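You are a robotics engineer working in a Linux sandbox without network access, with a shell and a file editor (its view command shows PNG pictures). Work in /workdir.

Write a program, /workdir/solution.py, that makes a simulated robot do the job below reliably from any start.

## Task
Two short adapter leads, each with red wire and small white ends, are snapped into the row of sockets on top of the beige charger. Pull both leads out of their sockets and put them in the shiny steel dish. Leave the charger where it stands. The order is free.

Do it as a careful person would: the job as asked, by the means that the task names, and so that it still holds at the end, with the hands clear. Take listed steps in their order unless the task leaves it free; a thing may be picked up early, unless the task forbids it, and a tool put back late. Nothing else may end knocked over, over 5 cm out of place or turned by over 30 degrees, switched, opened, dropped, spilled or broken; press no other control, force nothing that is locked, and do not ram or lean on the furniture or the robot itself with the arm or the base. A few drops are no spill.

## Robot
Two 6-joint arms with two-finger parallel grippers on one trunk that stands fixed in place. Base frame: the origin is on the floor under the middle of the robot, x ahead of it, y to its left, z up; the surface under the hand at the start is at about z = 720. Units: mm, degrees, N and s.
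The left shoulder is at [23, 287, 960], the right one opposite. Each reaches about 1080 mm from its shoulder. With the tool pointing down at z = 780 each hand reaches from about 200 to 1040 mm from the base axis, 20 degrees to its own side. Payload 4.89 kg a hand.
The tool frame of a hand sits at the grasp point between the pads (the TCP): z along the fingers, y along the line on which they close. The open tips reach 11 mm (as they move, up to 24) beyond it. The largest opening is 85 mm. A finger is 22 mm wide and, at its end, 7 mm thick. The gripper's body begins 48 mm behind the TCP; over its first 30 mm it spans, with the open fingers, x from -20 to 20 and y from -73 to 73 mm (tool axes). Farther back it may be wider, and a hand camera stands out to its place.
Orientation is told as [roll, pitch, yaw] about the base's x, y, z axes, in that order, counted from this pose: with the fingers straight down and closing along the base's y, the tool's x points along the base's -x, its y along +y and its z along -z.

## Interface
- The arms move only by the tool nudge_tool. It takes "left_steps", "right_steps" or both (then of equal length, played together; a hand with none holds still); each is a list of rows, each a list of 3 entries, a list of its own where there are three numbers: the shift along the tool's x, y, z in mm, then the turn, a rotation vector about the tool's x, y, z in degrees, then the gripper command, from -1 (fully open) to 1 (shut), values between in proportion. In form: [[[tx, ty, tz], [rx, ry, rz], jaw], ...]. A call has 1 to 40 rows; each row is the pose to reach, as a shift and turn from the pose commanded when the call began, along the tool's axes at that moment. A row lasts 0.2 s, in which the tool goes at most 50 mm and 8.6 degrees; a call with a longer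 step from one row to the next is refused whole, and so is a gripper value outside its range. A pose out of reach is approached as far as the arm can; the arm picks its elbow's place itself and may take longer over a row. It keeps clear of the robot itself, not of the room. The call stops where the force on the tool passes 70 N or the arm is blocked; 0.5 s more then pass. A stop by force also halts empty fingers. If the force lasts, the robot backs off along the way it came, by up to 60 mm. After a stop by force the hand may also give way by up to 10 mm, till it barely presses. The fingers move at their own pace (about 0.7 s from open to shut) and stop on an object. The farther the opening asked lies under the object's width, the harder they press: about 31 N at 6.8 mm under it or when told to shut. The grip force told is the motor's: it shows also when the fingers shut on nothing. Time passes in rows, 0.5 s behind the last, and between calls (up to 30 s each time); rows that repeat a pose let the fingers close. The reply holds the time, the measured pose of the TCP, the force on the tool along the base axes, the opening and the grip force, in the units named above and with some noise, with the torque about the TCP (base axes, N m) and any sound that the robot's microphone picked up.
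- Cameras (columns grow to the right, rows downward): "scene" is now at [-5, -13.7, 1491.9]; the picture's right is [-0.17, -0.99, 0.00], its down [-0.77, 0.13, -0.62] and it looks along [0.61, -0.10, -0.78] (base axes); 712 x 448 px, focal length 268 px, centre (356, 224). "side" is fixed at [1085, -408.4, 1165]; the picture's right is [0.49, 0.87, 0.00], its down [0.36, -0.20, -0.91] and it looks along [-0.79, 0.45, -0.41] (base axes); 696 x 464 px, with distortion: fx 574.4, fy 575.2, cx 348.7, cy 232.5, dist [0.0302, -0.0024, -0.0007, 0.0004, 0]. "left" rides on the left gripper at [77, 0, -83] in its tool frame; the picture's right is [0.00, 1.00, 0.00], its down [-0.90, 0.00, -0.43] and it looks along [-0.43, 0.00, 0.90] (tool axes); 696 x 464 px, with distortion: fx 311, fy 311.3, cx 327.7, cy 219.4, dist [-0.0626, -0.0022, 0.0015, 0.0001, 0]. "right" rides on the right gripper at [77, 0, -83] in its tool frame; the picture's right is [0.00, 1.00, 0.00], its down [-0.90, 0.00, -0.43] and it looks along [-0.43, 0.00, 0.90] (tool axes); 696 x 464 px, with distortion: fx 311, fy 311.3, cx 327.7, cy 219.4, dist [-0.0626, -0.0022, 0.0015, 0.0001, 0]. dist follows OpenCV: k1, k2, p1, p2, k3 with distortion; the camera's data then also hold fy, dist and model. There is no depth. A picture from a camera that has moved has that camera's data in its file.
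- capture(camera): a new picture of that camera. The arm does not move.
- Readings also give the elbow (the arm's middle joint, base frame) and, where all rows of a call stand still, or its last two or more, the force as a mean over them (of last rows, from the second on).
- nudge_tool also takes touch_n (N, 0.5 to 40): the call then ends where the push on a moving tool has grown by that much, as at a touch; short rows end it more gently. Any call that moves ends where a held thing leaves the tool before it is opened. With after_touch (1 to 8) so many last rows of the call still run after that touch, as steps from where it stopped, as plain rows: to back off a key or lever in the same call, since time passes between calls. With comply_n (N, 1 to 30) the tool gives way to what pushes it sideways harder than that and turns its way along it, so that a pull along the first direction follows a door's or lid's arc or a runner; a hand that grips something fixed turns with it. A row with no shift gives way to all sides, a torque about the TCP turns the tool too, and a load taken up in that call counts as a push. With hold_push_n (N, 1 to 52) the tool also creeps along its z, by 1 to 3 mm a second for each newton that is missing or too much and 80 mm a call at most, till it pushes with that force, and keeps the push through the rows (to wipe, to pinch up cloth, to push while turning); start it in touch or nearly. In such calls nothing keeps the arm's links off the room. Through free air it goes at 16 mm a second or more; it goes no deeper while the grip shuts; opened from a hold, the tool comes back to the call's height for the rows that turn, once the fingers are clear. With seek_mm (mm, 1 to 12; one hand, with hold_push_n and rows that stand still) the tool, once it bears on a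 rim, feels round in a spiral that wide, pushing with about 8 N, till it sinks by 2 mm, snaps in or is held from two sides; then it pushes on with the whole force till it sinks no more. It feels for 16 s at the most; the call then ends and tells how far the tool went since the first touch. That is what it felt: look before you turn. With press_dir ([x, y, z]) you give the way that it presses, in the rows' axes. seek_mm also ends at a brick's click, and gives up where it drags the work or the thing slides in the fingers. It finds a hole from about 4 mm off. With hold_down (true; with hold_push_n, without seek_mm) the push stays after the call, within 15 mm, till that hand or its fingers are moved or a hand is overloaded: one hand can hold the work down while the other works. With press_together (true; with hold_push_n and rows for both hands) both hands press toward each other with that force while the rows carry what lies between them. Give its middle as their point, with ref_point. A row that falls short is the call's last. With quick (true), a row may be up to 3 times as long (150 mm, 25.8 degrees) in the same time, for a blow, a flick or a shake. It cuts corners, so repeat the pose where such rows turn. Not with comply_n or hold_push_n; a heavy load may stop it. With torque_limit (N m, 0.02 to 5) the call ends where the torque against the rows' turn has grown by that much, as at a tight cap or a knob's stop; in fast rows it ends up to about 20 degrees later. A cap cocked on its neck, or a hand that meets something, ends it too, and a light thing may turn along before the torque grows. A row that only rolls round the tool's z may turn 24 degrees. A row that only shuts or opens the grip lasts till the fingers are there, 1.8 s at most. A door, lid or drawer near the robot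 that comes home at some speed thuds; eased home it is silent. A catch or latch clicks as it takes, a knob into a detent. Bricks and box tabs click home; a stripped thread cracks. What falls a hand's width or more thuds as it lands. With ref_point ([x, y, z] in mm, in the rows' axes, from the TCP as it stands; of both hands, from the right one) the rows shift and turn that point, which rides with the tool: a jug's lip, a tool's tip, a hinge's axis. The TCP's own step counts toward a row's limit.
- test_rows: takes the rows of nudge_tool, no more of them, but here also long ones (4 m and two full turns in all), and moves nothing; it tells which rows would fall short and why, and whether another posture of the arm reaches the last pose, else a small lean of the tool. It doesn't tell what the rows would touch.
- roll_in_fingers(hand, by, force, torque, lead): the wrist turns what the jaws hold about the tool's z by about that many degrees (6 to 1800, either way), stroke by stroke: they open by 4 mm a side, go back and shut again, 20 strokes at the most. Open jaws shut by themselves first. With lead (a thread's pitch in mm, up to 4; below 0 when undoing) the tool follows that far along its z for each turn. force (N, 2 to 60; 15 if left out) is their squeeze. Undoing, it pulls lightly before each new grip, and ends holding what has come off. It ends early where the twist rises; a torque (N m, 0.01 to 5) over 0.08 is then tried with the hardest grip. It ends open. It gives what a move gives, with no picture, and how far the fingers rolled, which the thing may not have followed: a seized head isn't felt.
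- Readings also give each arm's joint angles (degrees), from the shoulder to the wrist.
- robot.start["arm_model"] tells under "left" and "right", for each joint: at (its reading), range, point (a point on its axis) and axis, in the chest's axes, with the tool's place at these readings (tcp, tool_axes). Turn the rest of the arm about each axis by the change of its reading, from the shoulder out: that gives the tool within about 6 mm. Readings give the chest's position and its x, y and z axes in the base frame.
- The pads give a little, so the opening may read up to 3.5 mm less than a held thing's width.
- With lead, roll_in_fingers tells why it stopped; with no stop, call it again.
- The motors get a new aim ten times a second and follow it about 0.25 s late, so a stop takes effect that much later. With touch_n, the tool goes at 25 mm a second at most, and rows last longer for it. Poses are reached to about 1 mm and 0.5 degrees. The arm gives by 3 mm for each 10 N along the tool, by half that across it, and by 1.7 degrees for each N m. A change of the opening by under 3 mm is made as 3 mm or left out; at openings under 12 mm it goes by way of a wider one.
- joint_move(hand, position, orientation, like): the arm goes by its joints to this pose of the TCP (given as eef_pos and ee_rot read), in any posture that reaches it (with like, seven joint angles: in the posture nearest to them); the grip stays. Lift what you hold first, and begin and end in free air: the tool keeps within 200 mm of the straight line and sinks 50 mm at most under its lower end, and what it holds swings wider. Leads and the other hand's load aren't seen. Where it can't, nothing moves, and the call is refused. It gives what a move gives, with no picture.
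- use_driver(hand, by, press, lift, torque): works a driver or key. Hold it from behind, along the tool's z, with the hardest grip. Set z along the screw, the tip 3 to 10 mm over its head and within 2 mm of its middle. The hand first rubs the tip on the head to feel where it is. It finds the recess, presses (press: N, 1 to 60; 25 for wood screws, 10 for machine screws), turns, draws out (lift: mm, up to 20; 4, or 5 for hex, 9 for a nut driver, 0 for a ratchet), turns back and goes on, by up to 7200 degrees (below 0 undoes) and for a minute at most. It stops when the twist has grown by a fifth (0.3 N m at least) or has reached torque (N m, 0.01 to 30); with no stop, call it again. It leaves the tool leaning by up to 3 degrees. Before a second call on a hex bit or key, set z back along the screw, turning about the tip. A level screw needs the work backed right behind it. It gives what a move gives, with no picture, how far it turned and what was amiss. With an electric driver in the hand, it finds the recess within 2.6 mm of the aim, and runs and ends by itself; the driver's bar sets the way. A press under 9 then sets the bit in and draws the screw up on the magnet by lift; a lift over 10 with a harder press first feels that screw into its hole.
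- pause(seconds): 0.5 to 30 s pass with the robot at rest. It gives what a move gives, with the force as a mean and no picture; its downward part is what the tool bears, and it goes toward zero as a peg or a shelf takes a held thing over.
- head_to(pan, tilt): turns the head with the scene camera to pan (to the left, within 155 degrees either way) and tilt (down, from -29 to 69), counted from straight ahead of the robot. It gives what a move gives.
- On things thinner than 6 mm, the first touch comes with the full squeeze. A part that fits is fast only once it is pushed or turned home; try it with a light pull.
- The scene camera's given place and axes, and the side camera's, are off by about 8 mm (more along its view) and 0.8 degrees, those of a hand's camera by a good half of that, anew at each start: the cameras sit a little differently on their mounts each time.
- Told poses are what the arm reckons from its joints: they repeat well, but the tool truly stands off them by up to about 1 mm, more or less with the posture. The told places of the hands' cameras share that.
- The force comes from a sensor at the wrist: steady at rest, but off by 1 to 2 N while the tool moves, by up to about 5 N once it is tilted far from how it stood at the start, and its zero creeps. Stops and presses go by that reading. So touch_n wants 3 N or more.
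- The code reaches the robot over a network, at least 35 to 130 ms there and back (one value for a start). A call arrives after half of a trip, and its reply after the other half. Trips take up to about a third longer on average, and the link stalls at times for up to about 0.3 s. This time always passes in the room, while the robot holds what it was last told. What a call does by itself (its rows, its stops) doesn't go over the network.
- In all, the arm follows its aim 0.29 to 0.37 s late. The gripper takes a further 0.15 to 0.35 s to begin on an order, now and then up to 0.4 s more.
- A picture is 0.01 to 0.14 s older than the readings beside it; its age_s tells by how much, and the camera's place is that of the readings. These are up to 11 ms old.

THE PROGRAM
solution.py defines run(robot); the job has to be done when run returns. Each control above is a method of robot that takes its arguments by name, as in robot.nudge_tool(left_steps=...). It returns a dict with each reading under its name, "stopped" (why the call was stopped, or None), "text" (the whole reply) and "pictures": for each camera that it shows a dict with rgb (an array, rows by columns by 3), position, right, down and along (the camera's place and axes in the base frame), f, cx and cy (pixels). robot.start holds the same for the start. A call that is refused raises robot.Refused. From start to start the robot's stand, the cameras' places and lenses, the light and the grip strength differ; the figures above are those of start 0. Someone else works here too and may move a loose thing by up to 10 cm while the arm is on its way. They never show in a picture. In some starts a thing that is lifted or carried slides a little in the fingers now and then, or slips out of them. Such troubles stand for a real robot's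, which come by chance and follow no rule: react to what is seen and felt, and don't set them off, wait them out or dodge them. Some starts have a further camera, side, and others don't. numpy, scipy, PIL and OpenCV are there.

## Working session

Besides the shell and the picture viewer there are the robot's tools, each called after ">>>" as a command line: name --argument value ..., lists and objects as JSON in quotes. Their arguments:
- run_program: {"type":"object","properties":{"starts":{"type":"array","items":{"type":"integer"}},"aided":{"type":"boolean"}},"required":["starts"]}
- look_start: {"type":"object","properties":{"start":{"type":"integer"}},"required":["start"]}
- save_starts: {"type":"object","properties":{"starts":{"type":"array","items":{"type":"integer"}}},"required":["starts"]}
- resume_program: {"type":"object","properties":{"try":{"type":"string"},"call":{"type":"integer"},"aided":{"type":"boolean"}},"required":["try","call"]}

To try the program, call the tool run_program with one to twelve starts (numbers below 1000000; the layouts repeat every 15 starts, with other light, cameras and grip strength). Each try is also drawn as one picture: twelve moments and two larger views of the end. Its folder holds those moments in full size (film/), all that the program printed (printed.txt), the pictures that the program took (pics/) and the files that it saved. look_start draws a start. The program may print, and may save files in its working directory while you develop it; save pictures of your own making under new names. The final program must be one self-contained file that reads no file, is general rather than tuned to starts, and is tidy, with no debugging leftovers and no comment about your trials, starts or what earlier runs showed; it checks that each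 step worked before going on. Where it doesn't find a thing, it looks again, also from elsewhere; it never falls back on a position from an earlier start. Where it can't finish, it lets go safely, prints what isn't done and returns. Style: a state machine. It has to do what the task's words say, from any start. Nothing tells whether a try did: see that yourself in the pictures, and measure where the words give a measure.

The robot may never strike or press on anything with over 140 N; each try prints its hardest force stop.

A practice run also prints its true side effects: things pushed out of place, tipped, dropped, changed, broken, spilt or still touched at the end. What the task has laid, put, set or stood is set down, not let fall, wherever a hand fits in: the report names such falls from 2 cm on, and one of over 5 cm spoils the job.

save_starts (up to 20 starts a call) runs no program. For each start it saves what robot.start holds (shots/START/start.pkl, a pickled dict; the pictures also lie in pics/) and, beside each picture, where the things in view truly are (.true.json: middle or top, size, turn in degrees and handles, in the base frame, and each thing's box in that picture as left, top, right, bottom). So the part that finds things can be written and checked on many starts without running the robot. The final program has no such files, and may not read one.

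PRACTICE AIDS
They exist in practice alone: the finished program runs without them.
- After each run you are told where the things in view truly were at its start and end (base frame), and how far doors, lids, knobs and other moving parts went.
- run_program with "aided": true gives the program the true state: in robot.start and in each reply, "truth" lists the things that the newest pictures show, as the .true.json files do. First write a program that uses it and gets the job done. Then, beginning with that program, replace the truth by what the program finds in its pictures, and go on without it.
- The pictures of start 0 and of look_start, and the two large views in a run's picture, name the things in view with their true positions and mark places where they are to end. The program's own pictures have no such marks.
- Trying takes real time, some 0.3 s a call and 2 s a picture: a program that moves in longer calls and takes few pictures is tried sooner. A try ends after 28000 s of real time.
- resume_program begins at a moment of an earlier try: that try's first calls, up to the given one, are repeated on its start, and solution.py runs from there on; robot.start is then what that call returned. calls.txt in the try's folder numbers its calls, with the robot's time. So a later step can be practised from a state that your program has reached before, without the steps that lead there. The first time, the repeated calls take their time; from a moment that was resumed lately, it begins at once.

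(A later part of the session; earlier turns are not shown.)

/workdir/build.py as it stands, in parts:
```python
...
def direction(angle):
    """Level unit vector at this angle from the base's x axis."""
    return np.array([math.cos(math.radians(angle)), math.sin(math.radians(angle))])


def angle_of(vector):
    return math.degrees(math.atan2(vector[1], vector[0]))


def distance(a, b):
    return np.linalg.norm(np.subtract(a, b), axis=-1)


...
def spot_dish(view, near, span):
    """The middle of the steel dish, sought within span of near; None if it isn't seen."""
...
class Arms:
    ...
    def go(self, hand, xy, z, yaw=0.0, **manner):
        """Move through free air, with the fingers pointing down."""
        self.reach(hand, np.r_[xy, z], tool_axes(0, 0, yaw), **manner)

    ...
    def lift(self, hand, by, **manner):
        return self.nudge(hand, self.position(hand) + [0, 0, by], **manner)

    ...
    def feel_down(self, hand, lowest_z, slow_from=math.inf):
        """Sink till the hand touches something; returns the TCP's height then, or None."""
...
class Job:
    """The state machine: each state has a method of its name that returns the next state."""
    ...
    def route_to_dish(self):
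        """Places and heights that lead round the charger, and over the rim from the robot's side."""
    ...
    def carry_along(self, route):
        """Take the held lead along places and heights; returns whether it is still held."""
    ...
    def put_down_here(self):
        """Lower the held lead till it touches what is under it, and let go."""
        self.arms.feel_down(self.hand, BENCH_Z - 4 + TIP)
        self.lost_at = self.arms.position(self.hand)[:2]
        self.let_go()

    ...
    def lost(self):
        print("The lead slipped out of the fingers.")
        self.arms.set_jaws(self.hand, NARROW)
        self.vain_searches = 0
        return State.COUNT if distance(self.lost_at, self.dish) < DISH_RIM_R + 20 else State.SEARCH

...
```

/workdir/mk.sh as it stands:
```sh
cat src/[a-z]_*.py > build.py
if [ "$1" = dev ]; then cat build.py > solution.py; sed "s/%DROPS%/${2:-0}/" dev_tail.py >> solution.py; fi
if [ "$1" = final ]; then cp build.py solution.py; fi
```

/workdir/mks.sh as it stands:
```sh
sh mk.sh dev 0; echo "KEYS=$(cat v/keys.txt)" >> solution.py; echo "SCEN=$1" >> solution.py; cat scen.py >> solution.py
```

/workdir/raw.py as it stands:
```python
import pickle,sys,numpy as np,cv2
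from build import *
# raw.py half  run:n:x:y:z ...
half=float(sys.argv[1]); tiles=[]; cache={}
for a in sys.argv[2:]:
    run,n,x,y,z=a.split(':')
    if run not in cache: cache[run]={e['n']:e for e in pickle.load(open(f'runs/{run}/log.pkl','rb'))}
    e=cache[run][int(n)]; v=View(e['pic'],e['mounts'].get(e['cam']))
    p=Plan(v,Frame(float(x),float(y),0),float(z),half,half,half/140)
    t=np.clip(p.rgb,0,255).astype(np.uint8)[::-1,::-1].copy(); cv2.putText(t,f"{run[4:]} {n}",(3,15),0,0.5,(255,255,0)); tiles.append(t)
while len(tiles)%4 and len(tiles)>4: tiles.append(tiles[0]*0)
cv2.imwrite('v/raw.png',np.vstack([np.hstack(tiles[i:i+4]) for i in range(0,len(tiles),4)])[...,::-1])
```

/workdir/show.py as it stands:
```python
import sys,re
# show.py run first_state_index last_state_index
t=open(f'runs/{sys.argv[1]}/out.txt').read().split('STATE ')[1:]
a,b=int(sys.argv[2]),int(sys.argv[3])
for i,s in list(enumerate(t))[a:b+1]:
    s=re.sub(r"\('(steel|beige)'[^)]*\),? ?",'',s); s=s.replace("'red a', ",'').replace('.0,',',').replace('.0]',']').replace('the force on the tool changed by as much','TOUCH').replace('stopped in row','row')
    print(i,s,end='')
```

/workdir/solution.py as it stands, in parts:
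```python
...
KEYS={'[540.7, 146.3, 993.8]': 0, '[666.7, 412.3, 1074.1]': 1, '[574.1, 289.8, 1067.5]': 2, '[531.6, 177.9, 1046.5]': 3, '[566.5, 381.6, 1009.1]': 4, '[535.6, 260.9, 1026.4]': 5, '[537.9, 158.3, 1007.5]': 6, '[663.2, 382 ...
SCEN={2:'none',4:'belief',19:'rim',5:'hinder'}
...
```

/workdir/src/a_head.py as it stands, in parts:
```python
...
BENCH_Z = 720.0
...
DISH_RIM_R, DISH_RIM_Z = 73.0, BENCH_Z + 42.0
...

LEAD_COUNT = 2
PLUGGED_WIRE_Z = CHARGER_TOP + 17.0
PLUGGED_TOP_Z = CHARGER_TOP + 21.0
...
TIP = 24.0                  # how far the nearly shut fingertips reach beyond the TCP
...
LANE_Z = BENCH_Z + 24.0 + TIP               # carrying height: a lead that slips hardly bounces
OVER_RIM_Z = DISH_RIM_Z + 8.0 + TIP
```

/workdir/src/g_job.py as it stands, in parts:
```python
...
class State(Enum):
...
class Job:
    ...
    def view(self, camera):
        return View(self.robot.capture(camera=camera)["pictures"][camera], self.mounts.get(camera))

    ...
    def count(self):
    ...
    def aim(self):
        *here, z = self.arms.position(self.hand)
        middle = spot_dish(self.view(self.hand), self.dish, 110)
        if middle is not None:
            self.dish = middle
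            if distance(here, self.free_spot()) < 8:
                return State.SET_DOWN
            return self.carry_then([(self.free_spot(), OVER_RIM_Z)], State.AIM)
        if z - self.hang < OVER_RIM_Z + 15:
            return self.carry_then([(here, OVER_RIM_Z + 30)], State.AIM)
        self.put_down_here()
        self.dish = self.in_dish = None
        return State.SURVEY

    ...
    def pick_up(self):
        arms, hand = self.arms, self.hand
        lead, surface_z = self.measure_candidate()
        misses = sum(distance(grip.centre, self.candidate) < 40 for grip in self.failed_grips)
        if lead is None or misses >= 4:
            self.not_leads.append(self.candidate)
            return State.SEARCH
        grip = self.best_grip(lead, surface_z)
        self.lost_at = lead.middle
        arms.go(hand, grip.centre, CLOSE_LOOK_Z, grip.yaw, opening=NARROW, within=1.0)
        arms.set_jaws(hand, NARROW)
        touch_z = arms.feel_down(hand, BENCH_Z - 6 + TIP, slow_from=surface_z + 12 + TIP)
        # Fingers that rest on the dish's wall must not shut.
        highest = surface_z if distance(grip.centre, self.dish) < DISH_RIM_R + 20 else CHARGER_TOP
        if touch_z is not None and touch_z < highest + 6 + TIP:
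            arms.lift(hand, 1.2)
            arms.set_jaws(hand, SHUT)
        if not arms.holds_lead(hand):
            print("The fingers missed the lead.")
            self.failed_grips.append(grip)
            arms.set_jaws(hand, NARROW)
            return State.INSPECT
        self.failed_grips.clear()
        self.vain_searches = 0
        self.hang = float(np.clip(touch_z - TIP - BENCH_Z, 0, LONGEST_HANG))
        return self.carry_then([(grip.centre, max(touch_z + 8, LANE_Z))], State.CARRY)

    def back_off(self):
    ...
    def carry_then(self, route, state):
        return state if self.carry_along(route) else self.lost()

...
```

```bash
cd /workdir && python show.py 021_start4 9 21 | cut -c1-170
```

```text
9 CARRY left charger [470.2, 150.2, 0.1] dish [ 604. -135.] plugged [-9] cand None
  47 t=90.1 left [410.4, -135.5, 767.6] [-0.2, -0.2, 0.1] F=[0.8, 0.4, 0] w=6.7 
  48 t=91.8 left [411.7, -134.9, 794.6] [-0.2, -0.2, 0.1] F=[0.6, 0, 0] w=6.7 
  49 t=93.5 left [528.4, -120.7, 792.7] [-0.1, 0.4, 0] F=[0.2, 0, 0.4] w=0.0 row 7 (left hand): the held thing left the tool; the comman
The lead slipped out of the fingers.
  50 t=96.0 left [528.6, -120.6, 792.8] [-0.1, 0.3, 0] F=[0.5, 0.2, 0.2] w=22.0 
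10 COUNT left charger [470.2, 150.2, 0.1] dish [ 604. -135.] plugged [-9] cand None
  51 t=97.3 left [528.5, -120.8, 845.3] [-0.1, 0.3, 0] F=[0.3, 0.2, -0.2] w=22.0 
  52 t=99.4 left [623.9, -134.4, 844.7] [0, -0.1, 0] F=[0.6, -0.6, -0.1] w=85.3 
  CAP 53 left [([446, 139, 758], -90, 0), ([427, -105, 724], 130, 88)]
  54 t=102.2 left [618.4, -119.7, 844.9] [0.1, 0.3, 50.2] F=[0.7, 0.1, -0.2] w=85.3 
  CAP 55 left [([446, 139, 758], -90, 0), ([427, -105, 724], 130, 88)]
  56 t=106.4 left [616.7, -150.4, 845] [0.2, 0.2, -50.3] F=[0.3, 0.3, -0.4] w=85.3 
  CAP 57 left [([446, 139, 758], -90, 0), ([427, -105, 724], 130, 88)]
0 in the dish, 1 still plugged in.
11 SEARCH left charger [470.2, 150.2, 0.1] dish [ 605.5 -135. ] plugged [-9] cand None
  58 t=107.8 left [617.1, -150.5, 870.1] [0.2, 0.2, -50.2] F=[0.9, 0.2, -0.1] w=85.3 
  59 t=110.3 left [553.1, -120.4, 869.6] [0, -0.1, 0.2] F=[0.8, 0.1, -0.2] w=85.3 
  CAP 60 left [([446, 139, 758], -90, 0), ([427, -105, 724], 130, 88), ]
  61 t=112.0 left [483.2, -121.1, 870.7] [0, -0.1, -0.3] F=[1, -0.4, -0.1] w=85.3 
  CAP 62 left [([446, 139, 758], -90, 0), ([427, -105, 724], 130, 88), ]
12 PICK_UP left charger [470.2, 150.2, 0.1] dish [ 605.5 -135. ] plugged [-9] cand [424.13648649 -98.93648649]
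  63 t=113.8 left [423.9, -99, 825.3] [0, 0, 0.2] F=[0.9, -0.1, 0.1] w=85.3 
  CAP 64 left [([446, 139, 758], -90, 0), ([427, -105, 724], 130, 88), ]
  65 t=115.3 left [488.8, -98.8, 824.3] [0, 0.1, 0.2] F=[0.4, 0, 0] w=85.3 
  CAP 66 left [([446, 139, 758], -90, 0), ([427, -105, 724], 130, 88), ]
  67 t=117.6 left [436.7, -106.1, 815.2] [0.1, -0.2, -39.8] F=[0.9, 0, 0.2] w=22.3 
  68 t=119.5 left [436.7, -106.1, 815.1] [0.1, -0.1, -39.7] F=[1, -0.1, 0.5] w=22.3 
  69 t=124.3 left [436.8, -106.2, 755.7] [0.1, -0.1, -39.7] F=[0.6, -0.3, -0.1] w=22.3 
  70 t=128.0 left [436.9, -106.2, 744.6] [0, -0.1, -39.7] F=[0.4, 0.1, 0.5] w=22.3 row 15 (left hand): the force on the tool changed by as muc
  71 t=129.1 left [437, -106.4, 745.5] [0.1, -0.1, -39.7] F=[0.5, 0.1, -0.2] w=22.3 
  72 t=131.4 left [437, -106.4, 745.5] [0.1, -0.1, -39.7] F=[0.6, 0, -0.4] w=0.0 
The fingers missed the lead.
  73 t=133.9 left [437, -106.4, 745.5] [0.1, -0.1, -39.7] F=[0.6, 0.3, -0.3] w=22.0 
13 INSPECT left charger [470.2, 150.2, 0.1] dish [ 605.5 -135. ] plugged [-9] cand [424.13648649 -98.93648649]
  74 t=135.8 left [437.2, -105.9, 900] [0.1, -0.1, -39.7] F=[0.3, 0.3, -0.4] w=22.0 
  75 t=138.2 left [495.8, 149.7, 899.3] [-0.3, 0.1, 0] F=[0.6, -0.5, 0.1] w=85.3 
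  76 t=139.7 left [494.6, 150.5, 814.9] [0.2, 0.2, 0.4] F=[0.4, 0, -0.1] w=85.3 
  CAP 77 left [([446, 139, 758], -90, 0), ([395, -174, 724], 124, 88), ]
14 SEARCH left charger [470, 150.2, 0] dish [ 605.5 -135. ] plugged [-9] cand [424.13648649 -98.93648649]
  78 t=142.6 left [494.2, 150.7, 899.6] [0.2, 0.2, 0.4] F=[0.3, -0.1, -0.6] w=85.3 
  79 t=145.1 left [448.6, -98.7, 900.3] [0.1, -0.2, -0.1] F=[0.9, 0.3, -0.4] w=85.3 
  80 t=146.2 left [449.1, -98.8, 870.2] [0, -0.2, -0.1] F=[0.3, 0.4, 0] w=85.3 
  CAP 81 left [([446, 139, 758], -90, 0), ([395, -174, 724], 124, 88), ]
15 PICK_UP left charger [470, 150.2, 0] dish [ 605.5 -135. ] plugged [-9] cand [ 393.10617603 -167.48522598]
  82 t=148.1 left [392.3, -168.3, 825.6] [0, 0.3, -0.1] F=[0.6, 0.2, 0.4] w=85.3 
  CAP 83 left [([446, 139, 758], -90, 0), ([395, -174, 724], 124, 88), ]
  84 t=149.6 left [459, -166.8, 824.6] [0.1, 0, -0.1] F=[0.3, -0.3, 0] w=85.3 
  CAP 85 left [([446, 139, 758], -90, 0), ([395, -174, 724], 124, 88), ]
  86 t=152.2 left [404, -177.7, 815.3] [-0.2, 0.1, -46.7] F=[0.7, -0.1, -0.3] w=21.5 
  87 t=154.1 left [404.1, -177.6, 815.3] [-0.2, 0.1, -46.6] F=[0.6, 0, -0.1] w=21.5 
  88 t=158.9 left [403.8, -177.8, 756.2] [-0.2, 0.1, -46.6] F=[0.5, 0, 0.1] w=21.5 
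  89 t=162.5 left [403.9, -178.2, 744.3] [-0.2, 0.1, -46.6] F=[0.5, 0, 1] w=21.5 row 15 (left hand): the force on the tool changed by as muc
  90 t=163.6 left [404, -178.1, 745.5] [-0.2, 0.1, -46.6] F=[0.4, 0.3, -0.2] w=21.5 
  91 t=165.9 left [404, -178.2, 745.5] [-0.2, 0.1, -46.6] F=[0.6, 0.3, -0.1] w=4.9 
  92 t=167.6 left [404.1, -176.5, 768.9] [-0.2, 0.1, -46.6] F=[0.4, 0, -0.5] w=0.0 row 4 (left hand): the held thing left the tool; the comman
The lead slipped out of the fingers.
  93 t=169.9 left [404.1, -176.6, 768.9] [-0.2, 0.1, -46.6] F=[0.3, 0, -0.6] w=22.0 
16 SEARCH left charger [470, 150.2, 0] dish [ 605.5 -135. ] plugged [-9] cand [ 393.10617603 -167.48522598]
  94 t=171.3 left [403.7, -176.3, 869.7] [-0.2, 0.1, -46.6] F=[0.4, 0.4, -0.9] w=22.0 
  95 t=173.6 left [428.9, -176.4, 869.7] [-0.2, 0.2, -0.1] F=[0.1, 0, -0.5] w=85.3 
  CAP 96 left [([446, 139, 758], -90, 0), ([404, -172, 724], -101, 88), ]
17 PICK_UP left charger [470, 150.2, 0] dish [ 605.5 -135. ] plugged [-9] cand [ 399.25833333 -177.69583333]
  97 t=175.3 left [399.5, -177.9, 825.4] [0.2, -0.4, -0.2] F=[0.6, 0.2, 0.1] w=85.3 
  CAP 98 left [([446, 139, 758], -90, 0), ([404, -172, 724], -101, 88), ]
  99 t=176.8 left [464.6, -177.5, 824.5] [-0.1, 0.3, 0.3] F=[-0.1, -0.3, -0.6] w=85.3 
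  CAP 100 left [([446, 139, 758], -90, 0), ([404, -172, 724], -101, 88), ]
  101 t=180.6 left [398.2, -164, 815.3] [0, 0, 89] F=[1.2, 0.2, -0.2] w=22.3 
  102 t=182.5 left [398.2, -164, 815.2] [0, 0, 88.9] F=[0.9, 0.1, -0.2] w=22.3 
  103 t=187.3 left [398.5, -163.3, 755.9] [0, 0, 88.9] F=[0.5, 0.1, -0.1] w=22.3 
  104 t=190.9 left [398.4, -163.4, 744.4] [0, 0, 88.9] F=[0.6, -0.1, 0.5] w=22.3 row 15 (left hand): the force on the tool changed by as muc
  105 t=191.9 left [398.5, -163.4, 745.4] [0, 0, 88.9] F=[0.9, 0.2, -0.4] w=22.3 
  106 t=194.4 left [398.5, -163.4, 745.5] [0, 0, 88.9] F=[0.5, 0.3, 0.1] w=4.9 
  107 t=195.9 left [398.3, -164.1, 768.8] [0, 0, 88.9] F=[0.6, -0.4, -0.6] w=4.9 
18 CARRY left charger [470, 150.2, 0] dish [ 605.5 -135. ] plugged [-9] cand [ 399.25833333 -177.69583333]
  108 t=197.6 left [398.4, -164, 794] [0, 0, 88.9] F=[0.7, 0.3, -0.4] w=4.9 
  109 t=201.1 left [544.7, -180.5, 794.4] [-0.2, 0, 0.2] F=[0.4, 0, 0.4] w=4.9 
19 AIM left charger [470, 150.2, 0] dish [ 545.5 -205. ] plugged [-9] cand [ 399.25833333 -177.69583333]
  CAP 110 left [([446, 139, 758], -90, 0), ([535, -186, 773], -168, 92), ]
  111 t=203.0 left [545, -180.6, 824.6] [0.3, -0.1, 0.3] F=[0.7, -0.2, -0.8] w=4.9 
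20 AIM left charger [470, 150.2, 0] dish [ 475.5 -145. ] plugged [-9] cand [ 399.25833333 -177.69583333]
  CAP 112 left [([446, 139, 758], -90, 0), ([536, -186, 803], -171, 91), ]
  113 t=211.3 left [544.8, -181.2, 789.3] [0.2, -0.1, 0.3] F=[0.8, -0.2, -0.2] w=4.9 
  114 t=212.8 left [545, -181.2, 787.6] [0.2, -0.2, 0.3] F=[0.7, -0.2, 1.1] w=4.9 row 5 (left hand): TOUCH
  115 t=215.5 left [545, -181.2, 787.6] [0.2, -0.2, 0.3] F=[0.7, -0.3, 0.1] w=26.1 
  116 t=217.2 left [545, -181.2, 827.1] [0.2, -0.1, 0.3] F=[0.4, -0.3, -0.8] w=26.1 
21 SURVEY left charger [470, 150.2, 0] dish None plugged [-9] cand [ 399.25833333 -177.69583333]
  117 t=218.7 left [544.9, -181, 900.7] [0.2, -0.2, 0.3] F=[0.7, 0.1, -0.8] w=26.1 
  118 t=223.2 left [431.7, 430.3, 998.1] [-0.3, 0.2, -0.4] F=[0.7, -0.2, -0.2] w=84.7 
  CAP 120 scene [([446, 139, 758], -90, 0), ([527, -130, 724], -19, 33)]
```

```bash
cd /workdir && python show.py 021_start19 18 21 | cut -c1-170; python raw.py 60 021_start19:114:545:-170:724 021_start19:116:545:-170:724; python - <<'E'
from PIL import Image
import glob
fs=sorted(glob.glob('/workdir/runs/021_start19/pics/1[345]*left.png')); print(fs)
E
```

```text
18 PICK_UP left charger [469.4, 151.4, -0] dish [ 605.5 -132. ] plugged [-9] cand [ 538.01052632 -178.23157895]
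  113 t=204.8 left [537.9, -178.7, 824.2] [0, 0.1, -0.2] F=[-0.6, 0.3, 0.2] w=85.3 
  CAP 114 left [([446, 139, 758], -90, 0), ([534, -174, 724], -32, 88), ]
  115 t=206.4 left [603, -177.7, 825.6] [0.2, -0.2, 0.3] F=[0.3, 0.8, -0.9] w=85.3 
  CAP 116 left [([446, 139, 758], -90, 0), ([534, -174, 724], -32, 88)]
  117 t=208.2 left [524.2, -176.4, 815.6] [-0.4, -0.1, 11.2] F=[1.1, 0.7, -0.2] w=21.6 
  118 t=210.2 left [524.4, -176.4, 815.5] [-0.4, -0.1, 11.2] F=[1.1, 0.8, -0.4] w=21.6 
  119 t=215.2 left [524.5, -176.2, 755.7] [-0.4, -0.1, 11.2] F=[0.6, 0.8, -0.1] w=21.6 
  120 t=218.6 left [524, -176.7, 744.3] [-0.4, -0.1, 11.2] F=[-0.4, 0.5, 0.1] w=21.6 row 14 (left hand): the force on the tool changed by as muc
  121 t=219.7 left [523.9, -176.5, 745.5] [-0.4, -0.1, 11.2] F=[0, 0.9, -0.1] w=21.6 
  122 t=222.1 left [523.9, -176.6, 745.5] [-0.4, -0.1, 11.2] F=[0.5, 1, -0.3] w=4.8 
  123 t=223.6 left [524.3, -176.1, 768.5] [-0.4, 0, 11.2] F=[-0.9, 0.5, -1.9] w=4.8 
19 CARRY left charger [469.4, 151.4, -0] dish [ 605.5 -132. ] plugged [-9] cand [ 538.01052632 -178.23157895]
  124 t=225.4 left [524, -176.4, 794.2] [-0.4, 0, 11.2] F=[-0.8, 1.2, -1.3] w=4.8 
  125 t=227.6 left [605.6, -107.7, 794.2] [0.3, 0.4, 0.2] F=[-2.6, 0.2, -0.5] w=4.8 
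20 AIM left charger [469.4, 151.4, -0] dish [ 605.5 -132. ] plugged [-9] cand [ 538.01052632 -178.23157895]
  CAP 126 left [([446, 139, 758], -90, 0), ([614, -102, 773], 8, 91), ]
  127 t=229.6 left [605.9, -107.1, 824.1] [0.3, 0.2, 0.2] F=[0.1, 0.9, -0.8] w=4.8 
21 AIM left charger [469.4, 151.4, -0] dish [ 605.5 -132. ] plugged [-9] cand [ 538.01052632 -178.23157895]
  CAP 128 left [([446, 139, 758], -90, 0), ([614, -101, 803], 8, 91), ]
  129 t=231.7 left [694.1, -81.6, 794.5] [-0.1, -0.1, -0.3] F=[-0.3, 0.7, -0.7] w=4.8 
['/workdir/runs/021_start19/pics/131_left.png', '/workdir/runs/021_start19/pics/133_left.png', '/workdir/runs/021_start19/pics/136_left.png', '/workdir/runs/021_start19/pics/139_left.png', '/workdir/runs/021_start19/pics/141_left.png', '/workdir/runs/021_start19/pics/143_left.png', '/workdir/runs/021_start19/pics/155_left.png', '/workdir/runs/021_start19/pics/157_left.png', '/workdir/runs/021_start19/pics/159_left.png']
```

View /workdir/v/raw.png

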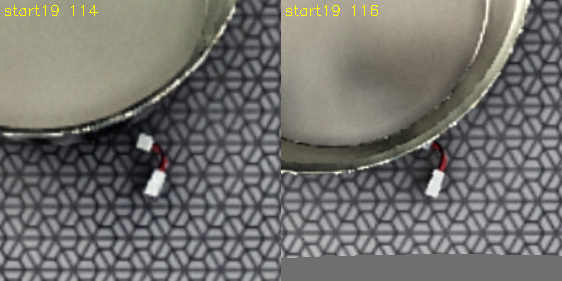

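```bash
cd /workdir && python - <<'E'
def sub(f,a,b):
    s=open(f).read(); assert s.count(a)==1,(f,a,s.count(a)); open(f,'w').write(s.replace(a,b))
g='src/g_job.py'
sub(g,'''        return self.carry_then([(grip.centre, max(touch_z + 8, LANE_Z))], State.CARRY)
''','''        route = [(grip.centre, max(touch_z + 8, LANE_Z))]
        outward = direction(angle_of(grip.centre - self.dish))
        if surface_z == BENCH_Z and distance(grip.centre, self.dish) < DISH_RIM_R + LEAD_LENGTH:
            # Lifted straight up, an end that lies under the rim would hook the dish.
            route = [(grip.centre + 8 * outward, LANE_Z - 3),
                     (self.dish + (DISH_RIM_R + LEAD_LENGTH + 8) * outward, LANE_Z - 3)]
        return self.carry_then(route, State.CARRY)
''')
sub('src/a_head.py','LEAD_COUNT = 2\n','LEAD_COUNT, LEAD_LENGTH = 2, 32.0\n')
sub('src/a_head.py','OVER_RIM_Z = DISH_RIM_Z + 8.0 + TIP','OVER_RIM_Z = DISH_RIM_Z + 13.0 + TIP')
sub(g,'''        middle = spot_dish(self.view(self.hand), self.dish, 110)
        if middle is not None:
            self.dish = middle''','''        raised = z - self.hang > OVER_RIM_Z + 15
        middle = spot_dish(self.view(self.hand), self.dish, 160 if raised else 110)
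        if middle is not None:
            self.dish = middle''')
sub(g,'''        if z - self.hang < OVER_RIM_Z + 15:
            return self.carry_then([(here, OVER_RIM_Z + 30)], State.AIM)''','''        if not raised:
            return self.carry_then([(here, OVER_RIM_Z + 45)], State.AIM)''')
E
python show.py 018_start13 0 60 | grep -B12 "764.8" | cut -c1-170 | tail -16; python show.py 014_start11 0 60 | grep -B10 ", 763\]" | cut -c1-170 | tail -12
```

```text
  108 t=215.8 right [404.1, -216.6, 745.1] [0.2, 0, -29.9] F=[-0.3, 0.3, -0.3] w=21.6 
  109 t=218.5 right [404.1, -216.6, 745.1] [0.2, 0, -29.8] F=[-0.3, 0.2, -0.2] w=4.8 
  110 t=220.2 right [403.2, -217.7, 768.1] [0.2, 0, -29.8] F=[-0.2, 0.6, -0.7] w=4.8 
20 CARRY right charger [470.8, 100, -0.2] dish [ 545.5 -254.5] plugged [] cand [ 418.54145078 -221.60569948]
  CAP 111 scene [([414, -215, 746], 152, 90), ([581, -173, 738], 139, 88), ]
  112 t=222.5 right [484.4, -160, 767.9] [0.2, 0.2, -0.5] F=[-0.1, -0.3, -0.4] w=4.8 
  113 t=224.4 right [484, -160.1, 793.7] [0.2, 0.3, -0.6] F=[-0.1, 0.1, -0.8] w=4.8 
  114 t=226.6 right [592.5, -159.5, 794.2] [-0.2, -0.2, 0.3] F=[-0.3, 0.7, -0.2] w=4.8 
21 SET_DOWN right charger [470.8, 100, -0.2] dish [ 607. -160.] plugged [] cand [ 418.54145078 -221.60569948]
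  CAP 115 right [([600, -152, 772], -175, 89), ([581, -173, 738], 139, 88), ]
  116 t=228.2 right [592.4, -162.7, 794.4] [-0.2, -0.3, 0.3] F=[-0.8, 0.4, -0.2] w=4.8 
  117 t=230.0 right [592.1, -163.4, 768] [-0.2, -0.2, 0.3] F=[-0.1, 0.3, -0.4] w=4.8 
  118 t=232.1 right [592, -163.2, 764.8] [-0.2, -0.2, 0.3] F=[0.1, 0.1, 0.3] w=4.8 row 7 (right hand): the force on the tool changed by as muc
  217 t=422.6 right [447.2, -128.9, 767.7] [0.1, 0.4, 71.7] F=[-0.3, -0.1, 0] w=4.8 
38 CARRY right charger [470.1, 150.8, -0.6] dish [ 605.5 -133.5] plugged [] cand [ 448.14857143 -112.82285714]
  CAP 218 scene [([442, -120, 746], -111, 90), ([599, -120, 738], 169, 88), ]
  219 t=426.0 right [482.6, -133.3, 767.9] [0.2, -0.3, 0.2] F=[-0.5, 0.1, 1.3] w=4.8 
  220 t=427.7 right [482.4, -133.2, 794.4] [0.3, 0.1, 0.2] F=[-0.1, -0.4, 0.8] w=4.8 
  221 t=429.8 right [590.8, -133.9, 794.1] [0.2, -0.2, 0.3] F=[0, -0.1, 0.7] w=4.8 
39 SET_DOWN right charger [470.1, 150.8, -0.6] dish [ 605.5 -133.5] plugged [] cand [ 448.14857143 -112.82285714]
  CAP 222 right [([598, -126, 768], 179, 90), ([599, -120, 738], 169, 88), ]
  223 t=431.4 right [615.5, -155.2, 794] [-0.3, -0.1, -0.2] F=[-0.7, -0.1, 0.6] w=4.8 
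  224 t=433.1 right [616, -155.9, 768.3] [-0.3, -0.2, -0.2] F=[-0.2, -0.1, 0.8] w=4.8 
  225 t=435.3 right [615.8, -155.9, 763] [-0.3, -0.2, -0.2] F=[-0.2, -0.1, 2.2] w=4.8 row 9 (right hand): the force on the tool changed by as muc
```

```bash
cd /workdir && cat >> scen.py <<'E'
_init4=Job.__init__
def _init5(job,spy):
    _init4(job,spy)
    me=min(KEYS,key=lambda k:distance(eval(k),spy.start['left_eef_pos'])); sc=SCEN[KEYS[me]]
    if 'under' in sc:
        rng=np.random.default_rng(KEYS[me]); oc=job.carry; done=set()
        def carry():
            if len(job.plugged) in done: return oc()
            done.add(len(job.plugged)); a,h=job.arms,job.hand
            th=rng.uniform(130,270); r=rng.uniform(85,89); print('  UNDER',round(th),round(r))
            if not job.carry_along(job.route_to_dish()[:-1]): return job.lost()
            a.go(h,job.dish+115*direction(th),805,th-180)
            z=a.feel_down(h,740,slow_from=760); a.lift(h,2)
            a.go(h,job.dish+r*direction(th),z+2,th-180,pace=4)
            job.put_down_here(); return job.lost()
        job.carry=carry
Job.__init__=_init5
E
sh mks.sh "{19:'rim',3:'rim',7:'rim',6:'under',8:'under',9:'under'}"
```

```text
(no output)
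```

>>> run_program --starts '[19,3,7,6,8,9]' --aided true

```text
start 19: the program ran to its end; ended at 349 s after 177 calls; force stops 0; side effects: none; picture: runs/022_start19/film.png
truly, at the start (base frame, mm): red adapter lead middle [446.0, 139.0, 758.0], turned -90.0 degrees; steel parts dish middle [605.0, -135.0, 741.0], turned -90.0 degrees; red adapter lead middle [446.0, 197.0, 756.0], turned -90.0 degrees; kitchen scale tare button middle [581.0, -1.0, 739.0], slid to -0.0 (shut 0.0, open 2.0); kitchen scale middle [670.0, 50.0, 729.0], turned -93.0 degrees; green flight battery middle [601.0, 362.0, 733.0], turned -2.0 degrees; orange flight battery middle [601.0, 298.0, 733.0], turned 1.0 degrees; blue flight battery middle [601.0, 428.0, 733.0], turned 3.0 degrees; six-port charger power inlet middle [470.0, 92.0, 732.0], slid to -0.0 (shut 0.0, open 0.0); six-port charger port six middle [455.0, 105.0, 746.0], slid to -0.0 (shut 0.0, open 0.0); green battery lead middle [674.0, 366.0, 728.0]; orange battery lead middle [681.0, 306.0, 728.0]; hex key middle [600.0, -280.0, 722.0], turned 0.0 degrees; blue battery lead middle [673.0, 438.0, 728.0]; grey wash bowl middle [763.0, -185.0, 747.0], turned -90.0 degrees; six-port charger port five middle [455.0, 123.0, 746.0], slid to -0.0 (shut 0.0, open 0.0)
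truly, at the end (base frame, mm): red adapter lead middle [592.0, -157.0, 737.0], turned -176.0 degrees; steel parts dish middle [605.0, -135.0, 741.0], turned -90.0 degrees; red adapter lead middle [621.0, -104.0, 738.0], turned -10.0 degrees; pliers middle [567.0, -432.0, 728.0], turned -85.0 degrees; blue flight battery middle [601.0, 428.0, 733.0], turned 3.0 degrees; green flight battery middle [601.0, 362.0, 733.0], turned -2.0 degrees; sponge middle [585.0, 550.0, 736.0]; orange flight battery middle [601.0, 298.0, 733.0], turned 1.0 degrees; mug middle [585.0, 660.0, 767.0], turned 30.0 degrees; blue battery lead middle [673.0, 438.0, 728.0]; purple flight battery middle [601.0, 232.0, 733.0], turned -4.0 degrees; blue lens cloth middle [558.0, -852.0, 881.0], its own corners [[457.0, -772.0, 882.0], [476.0, -948.0, 881.0], [653.0, -930.0, 882.0], [634.0, -754.0, 881.0]], 100% lying open; cross screwdriver middle [655.0, -380.0, 735.0], turned -92.0 degrees; green battery lead middle [674.0, 366.0, 728.0]; nut driver middle [700.0, -385.0, 735.0], turned -87.0 degrees; beige six-port charger middle [470.0, 150.0, 733.0], turned -90.0 degrees
truly, parts that move: kitchen scale tare button slides from 0 (shut) to 2 (open) mm: -0 at the start, -0 to -0 on the way, -0 at the end; six-port charger power inlet slides from 0 (shut) to 0 (open) mm: -0 at the start, -0 to -0 on the way, -0 at the end; six-port charger port six slides from 0 (shut) to 0 (open) mm: -0 at the start, -0 to -0 on the way, -0 at the end; six-port charger port five slides from 0 (shut) to 0 (open) mm: -0 at the start, -0 to -0 on the way, -0 at the end; six-port charger port three slides from 0 (shut) to 0 (open) mm: -0 at the start, -0 to -0 on the way, -0 at the end; six-port charger port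 two slides from 0 (shut) to 0 (open) mm: -0 at the start, -0 to -0 on the way, -0 at the end; six-port charger store key slides from 0 (shut) to 2 (open) mm: -0 at the start, -0 to -0 on the way, -0 at the end; six-port charger charge key slides from 0 (shut) to 2 (open) mm: -0 at the start, -0 to -0 on the way, -0 at the end
SURV INSP COUN INSP STRA HOLD PULL CARR COUN SEAR PICK CARR COUN SEAR PICK CARR COUN SEAR PICK CARR AIM SET_ COUN INSP STRA HOLD PULL CARR AIM SET_ COUN BACK 348.5
Both leads lie in the steel dish.

start 3: the program ran to its end; ended at 340 s after 170 calls; force stops 0; side effects: none; picture: runs/022_start3/film.png
truly, at the start (base frame, mm): red adapter lead middle [396.0, 39.0, 758.0], turned -90.0 degrees; steel parts dish middle [555.0, -235.0, 741.0], turned -90.0 degrees; red adapter lead middle [396.0, 97.0, 756.0], turned -90.0 degrees; grey wash bowl middle [713.0, -285.0, 747.0], turned -90.0 degrees; orange flight battery middle [551.0, 198.0, 733.0], turned 1.0 degrees; purple flight battery middle [551.0, 132.0, 733.0], turned -4.0 degrees; kitchen scale tare button middle [531.0, -101.0, 739.0], slid to -0.0 (shut 0.0, open 2.0); green flight battery middle [551.0, 262.0, 733.0], turned -2.0 degrees; six-port charger charge key middle [435.0, 92.0, 746.0], slid to -0.0 (shut 0.0, open 2.0); six-port charger store key middle [435.0, 72.0, 746.0], slid to -0.0 (shut 0.0, open 2.0); hex key middle [550.0, -380.0, 722.0], turned 0.0 degrees; orange battery lead middle [631.0, 206.0, 728.0]; purple battery lead middle [631.0, 133.0, 728.0]; six-port charger port two middle [405.0, 77.0, 746.0], slid to -0.0 (shut 0.0, open 0.0); green battery lead middle [624.0, 266.0, 728.0]; kitchen scale middle [620.0, -50.0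, 729.0], turned -93.0 degrees
truly, at the end (base frame, mm): red adapter lead middle [566.0, -261.0, 737.0], turned -178.0 degrees; steel parts dish middle [555.0, -235.0, 741.0], turned -90.0 degrees; red adapter lead middle [544.0, -205.0, 737.0], turned 149.0 degrees; pliers middle [517.0, -532.0, 728.0], turned -85.0 degrees; sponge middle [535.0, 450.0, 736.0]; mug middle [535.0, 560.0, 767.0], turned 30.0 degrees; blue flight battery middle [551.0, 328.0, 733.0], turned 3.0 degrees; cross screwdriver middle [605.0, -480.0, 735.0], turned -92.0 degrees; hex key middle [550.0, -380.0, 722.0], turned 0.0 degrees; green flight battery middle [551.0, 262.0, 733.0], turned -2.0 degrees; water bottle middle [535.0, 680.0, 826.0], turned -90.0 degrees; nut driver middle [650.0, -485.0, 735.0], turned -87.0 degrees; battery box catch middle [727.0, -515.0, 799.0], turned to 0.0 degrees (shut 0.0, open 90.0); blue battery lead middle [623.0, 338.0, 728.0]; power supply plug middle [662.0, 391.0, 724.0], turned -164.0 degrees; orange flight battery middle [551.0, 198.0, 733.0], turned 1.0 degrees
truly, parts that move: kitchen scale tare button slides from 0 (shut) to 2 (open) mm: -0 at the start, -0 to -0 on the way, -0 at the end; six-port charger charge key slides from 0 (shut) to 2 (open) mm: -0 at the start, -0 to -0 on the way, -0 at the end; six-port charger store key slides from 0 (shut) to 2 (open) mm: -0 at the start, -0 to -0 on the way, -0 at the end; six-port charger port two slides from 0 (shut) to 0 (open) mm: -0 at the start, -0 to -0 on the way, -0 at the end; battery box catch turns from 0 (shut) to 90 (open) degrees: 0 at the start, 0 to 0 on the way, 0 at the end; six-port charger port three slides from 0 (shut) to 0 (open) mm: -0 at the start, -0 to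 -0 on the way, -0 at the end; six-port charger port five slides from 0 (shut) to 0 (open) mm: -0 at the start, -0 to -0 on the way, -0 at the end; six-port charger port six slides from 0 (shut) to 0 (open) mm: -0 at the start, -0 to -0 on the way, -0 at the end
SURV INSP COUN INSP STRA HOLD PULL CARR COUN SEAR PICK CARR COUN SEAR PICK CARR SEAR PICK CARR AIM SET_ COUN INSP STRA HOLD PULL CARR AIM SET_ COUN BACK 339.4
Both leads lie in the steel dish.

start 7: the program ran to its end; ended at 372 s after 196 calls; force stops 0; side effects: none; picture: runs/022_start7/film.png
truly, at the start (base frame, mm): red adapter lead middle [446.0, 139.0, 758.0], turned -90.0 degrees; steel parts dish middle [605.0, -135.0, 741.0], turned -90.0 degrees; red adapter lead middle [446.0, 197.0, 756.0], turned -90.0 degrees; green battery lead middle [674.0, 366.0, 728.0]; green flight battery middle [601.0, 362.0, 733.0], turned -2.0 degrees; blue battery lead middle [673.0, 438.0, 728.0]; blue flight battery middle [601.0, 428.0, 733.0], turned 3.0 degrees; orange battery lead middle [681.0, 306.0, 728.0]; green battery plug middle [737.0, 358.0, 724.0], turned -105.0 degrees; orange flight battery middle [601.0, 298.0, 733.0], turned 1.0 degrees; blue battery plug middle [737.0, 436.0, 724.0], turned -100.0 degrees; orange battery plug middle [744.0, 301.0, 724.0], turned -102.0 degrees; power supply plug middle [713.0, 491.0, 724.0], turned -164.0 degrees; purple battery lead middle [681.0, 233.0, 728.0]; purple flight battery middle [601.0, 232.0, 733.0], turned -4.0 degrees; hex key middle [600.0, -280.0, 722.0], turned 0.0 degrees
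truly, at the end (base frame, mm): red adapter lead middle [599.0, -122.0, 738.0], turned 17.0 degrees; steel parts dish middle [594.0, -107.0, 741.0], turned -90.0 degrees; red adapter lead middle [590.0, -97.0, 738.0], turned -171.0 degrees; pliers middle [567.0, -432.0, 728.0], turned -85.0 degrees; blue flight battery middle [601.0, 428.0, 733.0], turned 3.0 degrees; green flight battery middle [601.0, 362.0, 733.0], turned -2.0 degrees; sponge middle [585.0, 550.0, 736.0]; orange flight battery middle [601.0, 298.0, 733.0], turned 1.0 degrees; six-port charger charge key middle [486.0, 192.0, 746.0], slid to -0.0 (shut 0.0, open 2.0); mug middle [585.0, 660.0, 767.0], turned 30.0 degrees; six-port charger port two middle [456.0, 177.0, 746.0], slid to -0.0 (shut 0.0, open 0.0); blue battery lead middle [673.0, 438.0, 728.0]; six-port charger store key middle [486.0, 172.0, 746.0], slid to -0.0 (shut 0.0, open 2.0); purple flight battery middle [601.0, 232.0, 733.0], turned -4.0 degrees; cross screwdriver middle [655.0, -380.0, 735.0], turned -92.0 degrees; blue lens cloth middle [558.0, -852.0, 881.0], its own corners [[457.0, -772.0, 882.0], [476.0, -948.0, 881.0], [653.0, -930.0, 882.0], [634.0, -754.0, 881.0]], 100% lying open
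truly, parts that move: six-port charger store key slides from 0 (shut) to 2 (open) mm: -0 at the start, -0 to -0 on the way, -0 at the end; six-port charger charge key slides from 0 (shut) to 2 (open) mm: -0 at the start, -0 to -0 on the way, -0 at the end; six-port charger port three slides from 0 (shut) to 0 (open) mm: -0 at the start, -0 to -0 on the way, -0 at the end; six-port charger port two slides from 0 (shut) to 0 (open) mm: -0 at the start, -0 to -0 on the way, -0 at the end; six-port charger port five slides from 0 (shut) to 0 (open) mm: -0 at the start, -0 to -0 on the way, -0 at the end; six-port charger port six slides from 0 (shut) to 0 (open) mm: -0 at the start, -0 to -0 on the way, -0 at the end; six-port charger power inlet slides from 0 (shut) to 0 (open) mm: -0 at the start, -0 to -0 on the way, -0 at the end; kitchen scale tare button slides from 0 (shut) to 2 (open) mm: -0 at the start, -0 to -0 on the way, -0 at the end
SURV INSP COUN INSP STRA HOLD PULL CARR COUN SEAR PICK CARR COUN SEAR PICK CARR COUN SEAR PICK CARR AIM SET_ COUN INSP STRA HOLD PULL CARR SEAR PICK CARR AIM SET_ COUN BACK 371.8
Both leads lie in the steel dish.

start 6: the program ran to its end; ended at 331 s after 164 calls; force stops 0; side effects: none; picture: runs/022_start6/film.png
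truly, at the start (base frame, mm): red adapter lead middle [396.0, 39.0, 758.0], turned -90.0 degrees; steel parts dish middle [555.0, -235.0, 741.0], turned -90.0 degrees; red adapter lead middle [396.0, 97.0, 756.0], turned -90.0 degrees; purple flight battery middle [551.0, 132.0, 733.0], turned -4.0 degrees; orange flight battery middle [551.0, 198.0, 733.0], turned 1.0 degrees; six-port charger charge key middle [435.0, 92.0, 746.0], slid to -0.0 (shut 0.0, open 2.0); six-port charger store key middle [435.0, 72.0, 746.0], slid to -0.0 (shut 0.0, open 2.0); green flight battery middle [551.0, 262.0, 733.0], turned -2.0 degrees; purple battery lead middle [631.0, 133.0, 728.0]; orange battery lead middle [631.0, 206.0, 728.0]; battery box catch middle [727.0, -515.0, 799.0], turned to 0.0 degrees (shut 0.0, open 90.0); six-port charger port two middle [405.0, 77.0, 746.0], slid to -0.0 (shut 0.0, open 0.0); six-port charger port three middle [405.0, 59.0, 746.0], slid to -0.0 (shut 0.0, open 0.0); green battery lead middle [624.0, 266.0, 728.0]; grey wash bowl middle [713.0, -285.0, 747.0], turned -90.0 degrees; beige six-port charger middle [420.0, 50.0, 733.0], turned -90.0 degrees
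truly, at the end (base frame, mm): red adapter lead middle [554.0, -248.0, 737.0], turned -147.0 degrees; steel parts dish middle [555.0, -235.0, 741.0], turned -90.0 degrees; red adapter lead middle [564.0, -218.0, 737.0], turned -31.0 degrees; pliers middle [517.0, -532.0, 728.0], turned -85.0 degrees; sponge middle [535.0, 450.0, 736.0]; mug middle [535.0, 560.0, 767.0], turned 30.0 degrees; blue flight battery middle [551.0, 328.0, 733.0], turned 3.0 degrees; cross screwdriver middle [605.0, -480.0, 735.0], turned -92.0 degrees; hex key middle [550.0, -380.0, 722.0], turned 0.0 degrees; green flight battery middle [551.0, 262.0, 733.0], turned -2.0 degrees; nut driver middle [650.0, -485.0, 735.0], turned -87.0 degrees; battery box catch middle [727.0, -515.0, 799.0], turned to 0.0 degrees (shut 0.0, open 90.0); blue battery lead middle [623.0, 338.0, 728.0]; power supply plug middle [662.0, 391.0, 724.0], turned -164.0 degrees; orange flight battery middle [551.0, 198.0, 733.0], turned 1.0 degrees; green battery lead middle [624.0, 266.0, 728.0]
truly, parts that move: six-port charger charge key slides from 0 (shut) to 2 (open) mm: -0 at the start, -0 to -0 on the way, -0 at the end; six-port charger store key slides from 0 (shut) to 2 (open) mm: -0 at the start, -0 to -0 on the way, -0 at the end; battery box catch turns from 0 (shut) to 90 (open) degrees: 0 at the start, 0 to 0 on the way, 0 at the end; six-port charger port two slides from 0 (shut) to 0 (open) mm: -0 at the start, -0 to -0 on the way, -0 at the end; six-port charger port three slides from 0 (shut) to 0 (open) mm: -0 at the start, -0 to -0 on the way, -0 at the end; six-port charger port five slides from 0 (shut) to 0 (open) mm: -0 at the start, -0 to -0 on the way, -0 at the end; six-port charger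 port six slides from 0 (shut) to 0 (open) mm: -0 at the start, -0 to -0 on the way, -0 at the end; six-port charger power inlet slides from 0 (shut) to 0 (open) mm: -0 at the start, -0 to -0 on the way, -0 at the end
SURV INSP COUN INSP STRA HOLD PULL CARR COUN SEAR PICK CARR AIM SET_ COUN INSP STRA HOLD PULL CARR COUN SEAR PICK CARR AIM SET_ COUN BACK 331.3
Both leads lie in the steel dish.

start 8: the program ran to its end; ended at 334 s after 165 calls; force stops 0; side effects: none; picture: runs/022_start8/film.png
truly, at the start (base frame, mm): red adapter lead middle [446.0, 89.0, 758.0], turned -90.0 degrees; steel parts dish middle [605.0, -185.0, 741.0], turned -90.0 degrees; red adapter lead middle [446.0, 147.0, 756.0], turned -90.0 degrees; kitchen scale tare button middle [581.0, -51.0, 739.0], slid to -0.0 (shut 0.0, open 2.0); hex key middle [600.0, -330.0, 722.0], turned 0.0 degrees; green flight battery middle [601.0, 312.0, 733.0], turned -2.0 degrees; green battery lead middle [674.0, 316.0, 728.0]; blue flight battery middle [601.0, 378.0, 733.0], turned 3.0 degrees; orange flight battery middle [601.0, 248.0, 733.0], turned 1.0 degrees; orange battery lead middle [681.0, 256.0, 728.0]; blue battery lead middle [673.0, 388.0, 728.0]; green battery plug middle [737.0, 308.0, 724.0], turned -105.0 degrees; blue battery plug middle [737.0, 386.0, 724.0], turned -100.0 degrees; purple flight battery middle [601.0, 182.0, 733.0], turned -4.0 degrees; orange battery plug middle [744.0, 251.0, 724.0], turned -102.0 degrees; purple battery lead middle [681.0, 183.0, 728.0]
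truly, at the end (base frame, mm): red adapter lead middle [603.0, -208.0, 743.0], turned 97.0 degrees; steel parts dish middle [605.0, -185.0, 741.0], turned -90.0 degrees; red adapter lead middle [613.0, -170.0, 737.0], turned -31.0 degrees; pliers middle [567.0, -482.0, 728.0], turned -85.0 degrees; sponge middle [585.0, 500.0, 736.0]; blue flight battery middle [601.0, 378.0, 733.0], turned 3.0 degrees; mug middle [585.0, 610.0, 767.0], turned 30.0 degrees; green flight battery middle [601.0, 312.0, 733.0], turned -2.0 degrees; cross screwdriver middle [655.0, -430.0, 735.0], turned -92.0 degrees; orange flight battery middle [601.0, 248.0, 733.0], turned 1.0 degrees; blue battery lead middle [673.0, 388.0, 728.0]; hex key middle [600.0, -330.0, 722.0], turned 0.0 degrees; nut driver middle [700.0, -435.0, 735.0], turned -87.0 degrees; green battery lead middle [674.0, 316.0, 728.0]; six-port charger charge key middle [485.0, 142.0, 746.0], slid to -0.0 (shut 0.0, open 2.0); battery box catch middle [777.0, -465.0, 799.0], turned to 0.0 degrees (shut 0.0, open 90.0)
truly, parts that move: kitchen scale tare button slides from 0 (shut) to 2 (open) mm: -0 at the start, -0 to -0 on the way, -0 at the end; six-port charger charge key slides from 0 (shut) to 2 (open) mm: -0 at the start, -0 to -0 on the way, -0 at the end; six-port charger port three slides from 0 (shut) to 0 (open) mm: -0 at the start, -0 to -0 on the way, -0 at the end; six-port charger port two slides from 0 (shut) to 0 (open) mm: -0 at the start, -0 to -0 on the way, -0 at the end; six-port charger port five slides from 0 (shut) to 0 (open) mm: -0 at the start, -0 to -0 on the way, -0 at the end; six-port charger port six slides from 0 (shut) to 0 (open) mm: -0 at the start, -0 to -0 on the way, -0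 at the end; six-port charger power inlet slides from 0 (shut) to 0 (open) mm: -0 at the start, -0 to -0 on the way, -0 at the end; six-port charger store key slides from 0 (shut) to 2 (open) mm: -0 at the start, -0 to -0 on the way, -0 at the end
SURV INSP COUN INSP STRA HOLD PULL CARR COUN SEAR PICK CARR AIM SET_ COUN INSP STRA HOLD PULL CARR SEAR PICK SEAR PICK CARR AIM SET_ COUN BACK 333.4
Both leads lie in the steel dish.

start 9: the program ran to its end; ended at 410 s after 215 calls; force stops 0; side effects: none; picture: runs/022_start9/film.png
truly, at the start (base frame, mm): red adapter lead middle [446.0, 139.0, 758.0], turned -90.0 degrees; steel parts dish middle [605.0, -135.0, 741.0], turned -90.0 degrees; red adapter lead middle [446.0, 197.0, 756.0], turned -90.0 degrees; six-port charger charge key middle [485.0, 192.0, 746.0], slid to -0.0 (shut 0.0, open 2.0); purple flight battery middle [601.0, 232.0, 733.0], turned -4.0 degrees; orange flight battery middle [601.0, 298.0, 733.0], turned 1.0 degrees; six-port charger store key middle [485.0, 172.0, 746.0], slid to -0.0 (shut 0.0, open 2.0); six-port charger port two middle [455.0, 177.0, 746.0], slid to -0.0 (shut 0.0, open 0.0); six-port charger port three middle [455.0, 159.0, 746.0], slid to -0.0 (shut 0.0, open 0.0); green flight battery middle [601.0, 363.0, 733.0], turned -2.0 degrees; beige six-port charger middle [470.0, 150.0, 733.0], turned -90.0 degrees; six-port charger port five middle [455.0, 123.0, 746.0], slid to -0.0 (shut 0.0, open 0.0); purple battery lead middle [681.0, 233.0, 728.0]; orange battery lead middle [681.0, 306.0, 728.0]; six-port charger port six middle [455.0, 105.0, 746.0], slid to -0.0 (shut 0.0, open 0.0); blue flight battery middle [601.0, 429.0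, 733.0], turned 3.0 degrees
truly, at the end (base frame, mm): red adapter lead middle [552.0, -155.0, 738.0], turned -96.0 degrees; steel parts dish middle [551.0, -134.0, 741.0], turned -90.0 degrees; red adapter lead middle [558.0, -116.0, 737.0], turned -31.0 degrees; pliers middle [567.0, -432.0, 728.0], turned -85.0 degrees; blue flight battery middle [601.0, 429.0, 733.0], turned 3.0 degrees; green flight battery middle [601.0, 363.0, 733.0], turned -2.0 degrees; sponge middle [585.0, 550.0, 736.0]; orange flight battery middle [601.0, 298.0, 733.0], turned 1.0 degrees; six-port charger charge key middle [485.0, 192.0, 746.0], slid to -0.0 (shut 0.0, open 2.0); mug middle [585.0, 660.0, 767.0], turned 30.0 degrees; blue battery lead middle [673.0, 439.0, 728.0]; six-port charger store key middle [485.0, 172.0, 746.0], slid to -0.0 (shut 0.0, open 2.0); purple flight battery middle [601.0, 232.0, 733.0], turned -4.0 degrees; blue lens cloth middle [558.0, -852.0, 881.0], its own corners [[458.0, -772.0, 882.0], [477.0, -948.0, 881.0], [653.0, -930.0, 882.0], [634.0, -754.0, 881.0]], 100% lying open; cross screwdriver middle [655.0, -380.0, 735.0], turned -92.0 degrees; green battery lead middle [674.0, 366.0, 728.0]
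truly, parts that move: six-port charger charge key slides from 0 (shut) to 2 (open) mm: -0 at the start, -0 to -0 on the way, -0 at the end; six-port charger store key slides from 0 (shut) to 2 (open) mm: -0 at the start, -0 to -0 on the way, -0 at the end; six-port charger port two slides from 0 (shut) to 0 (open) mm: -0 at the start, -0 to -0 on the way, -0 at the end; six-port charger port three slides from 0 (shut) to 0 (open) mm: -0 at the start, -0 to -0 on the way, -0 at the end; six-port charger port five slides from 0 (shut) to 0 (open) mm: -0 at the start, -0 to -0 on the way, -0 at the end; six-port charger port six slides from 0 (shut) to 0 (open) mm: -0 at the start, -0 to -0 on the way, -0 at the end; six-port charger power inlet slides from 0 (shut) to 0 (open) mm: -0 at the start, -0 to -0 on the way, -0 at the end; kitchen scale tare button slides from 0 (shut) to 2 (open) mm: -0 at the start, -0 to -0 on the way, -0 at the end
SURV INSP COUN INSP STRA HOLD PULL CARR COUN SEAR PICK SEAR PICK CARR COUN SEAR PICK CARR AIM SET_ COUN INSP STRA HOLD PULL CARR COUN SEAR PICK CARR AIM SET_ COUN BACK 409.6
Both leads lie in the steel dish.
```

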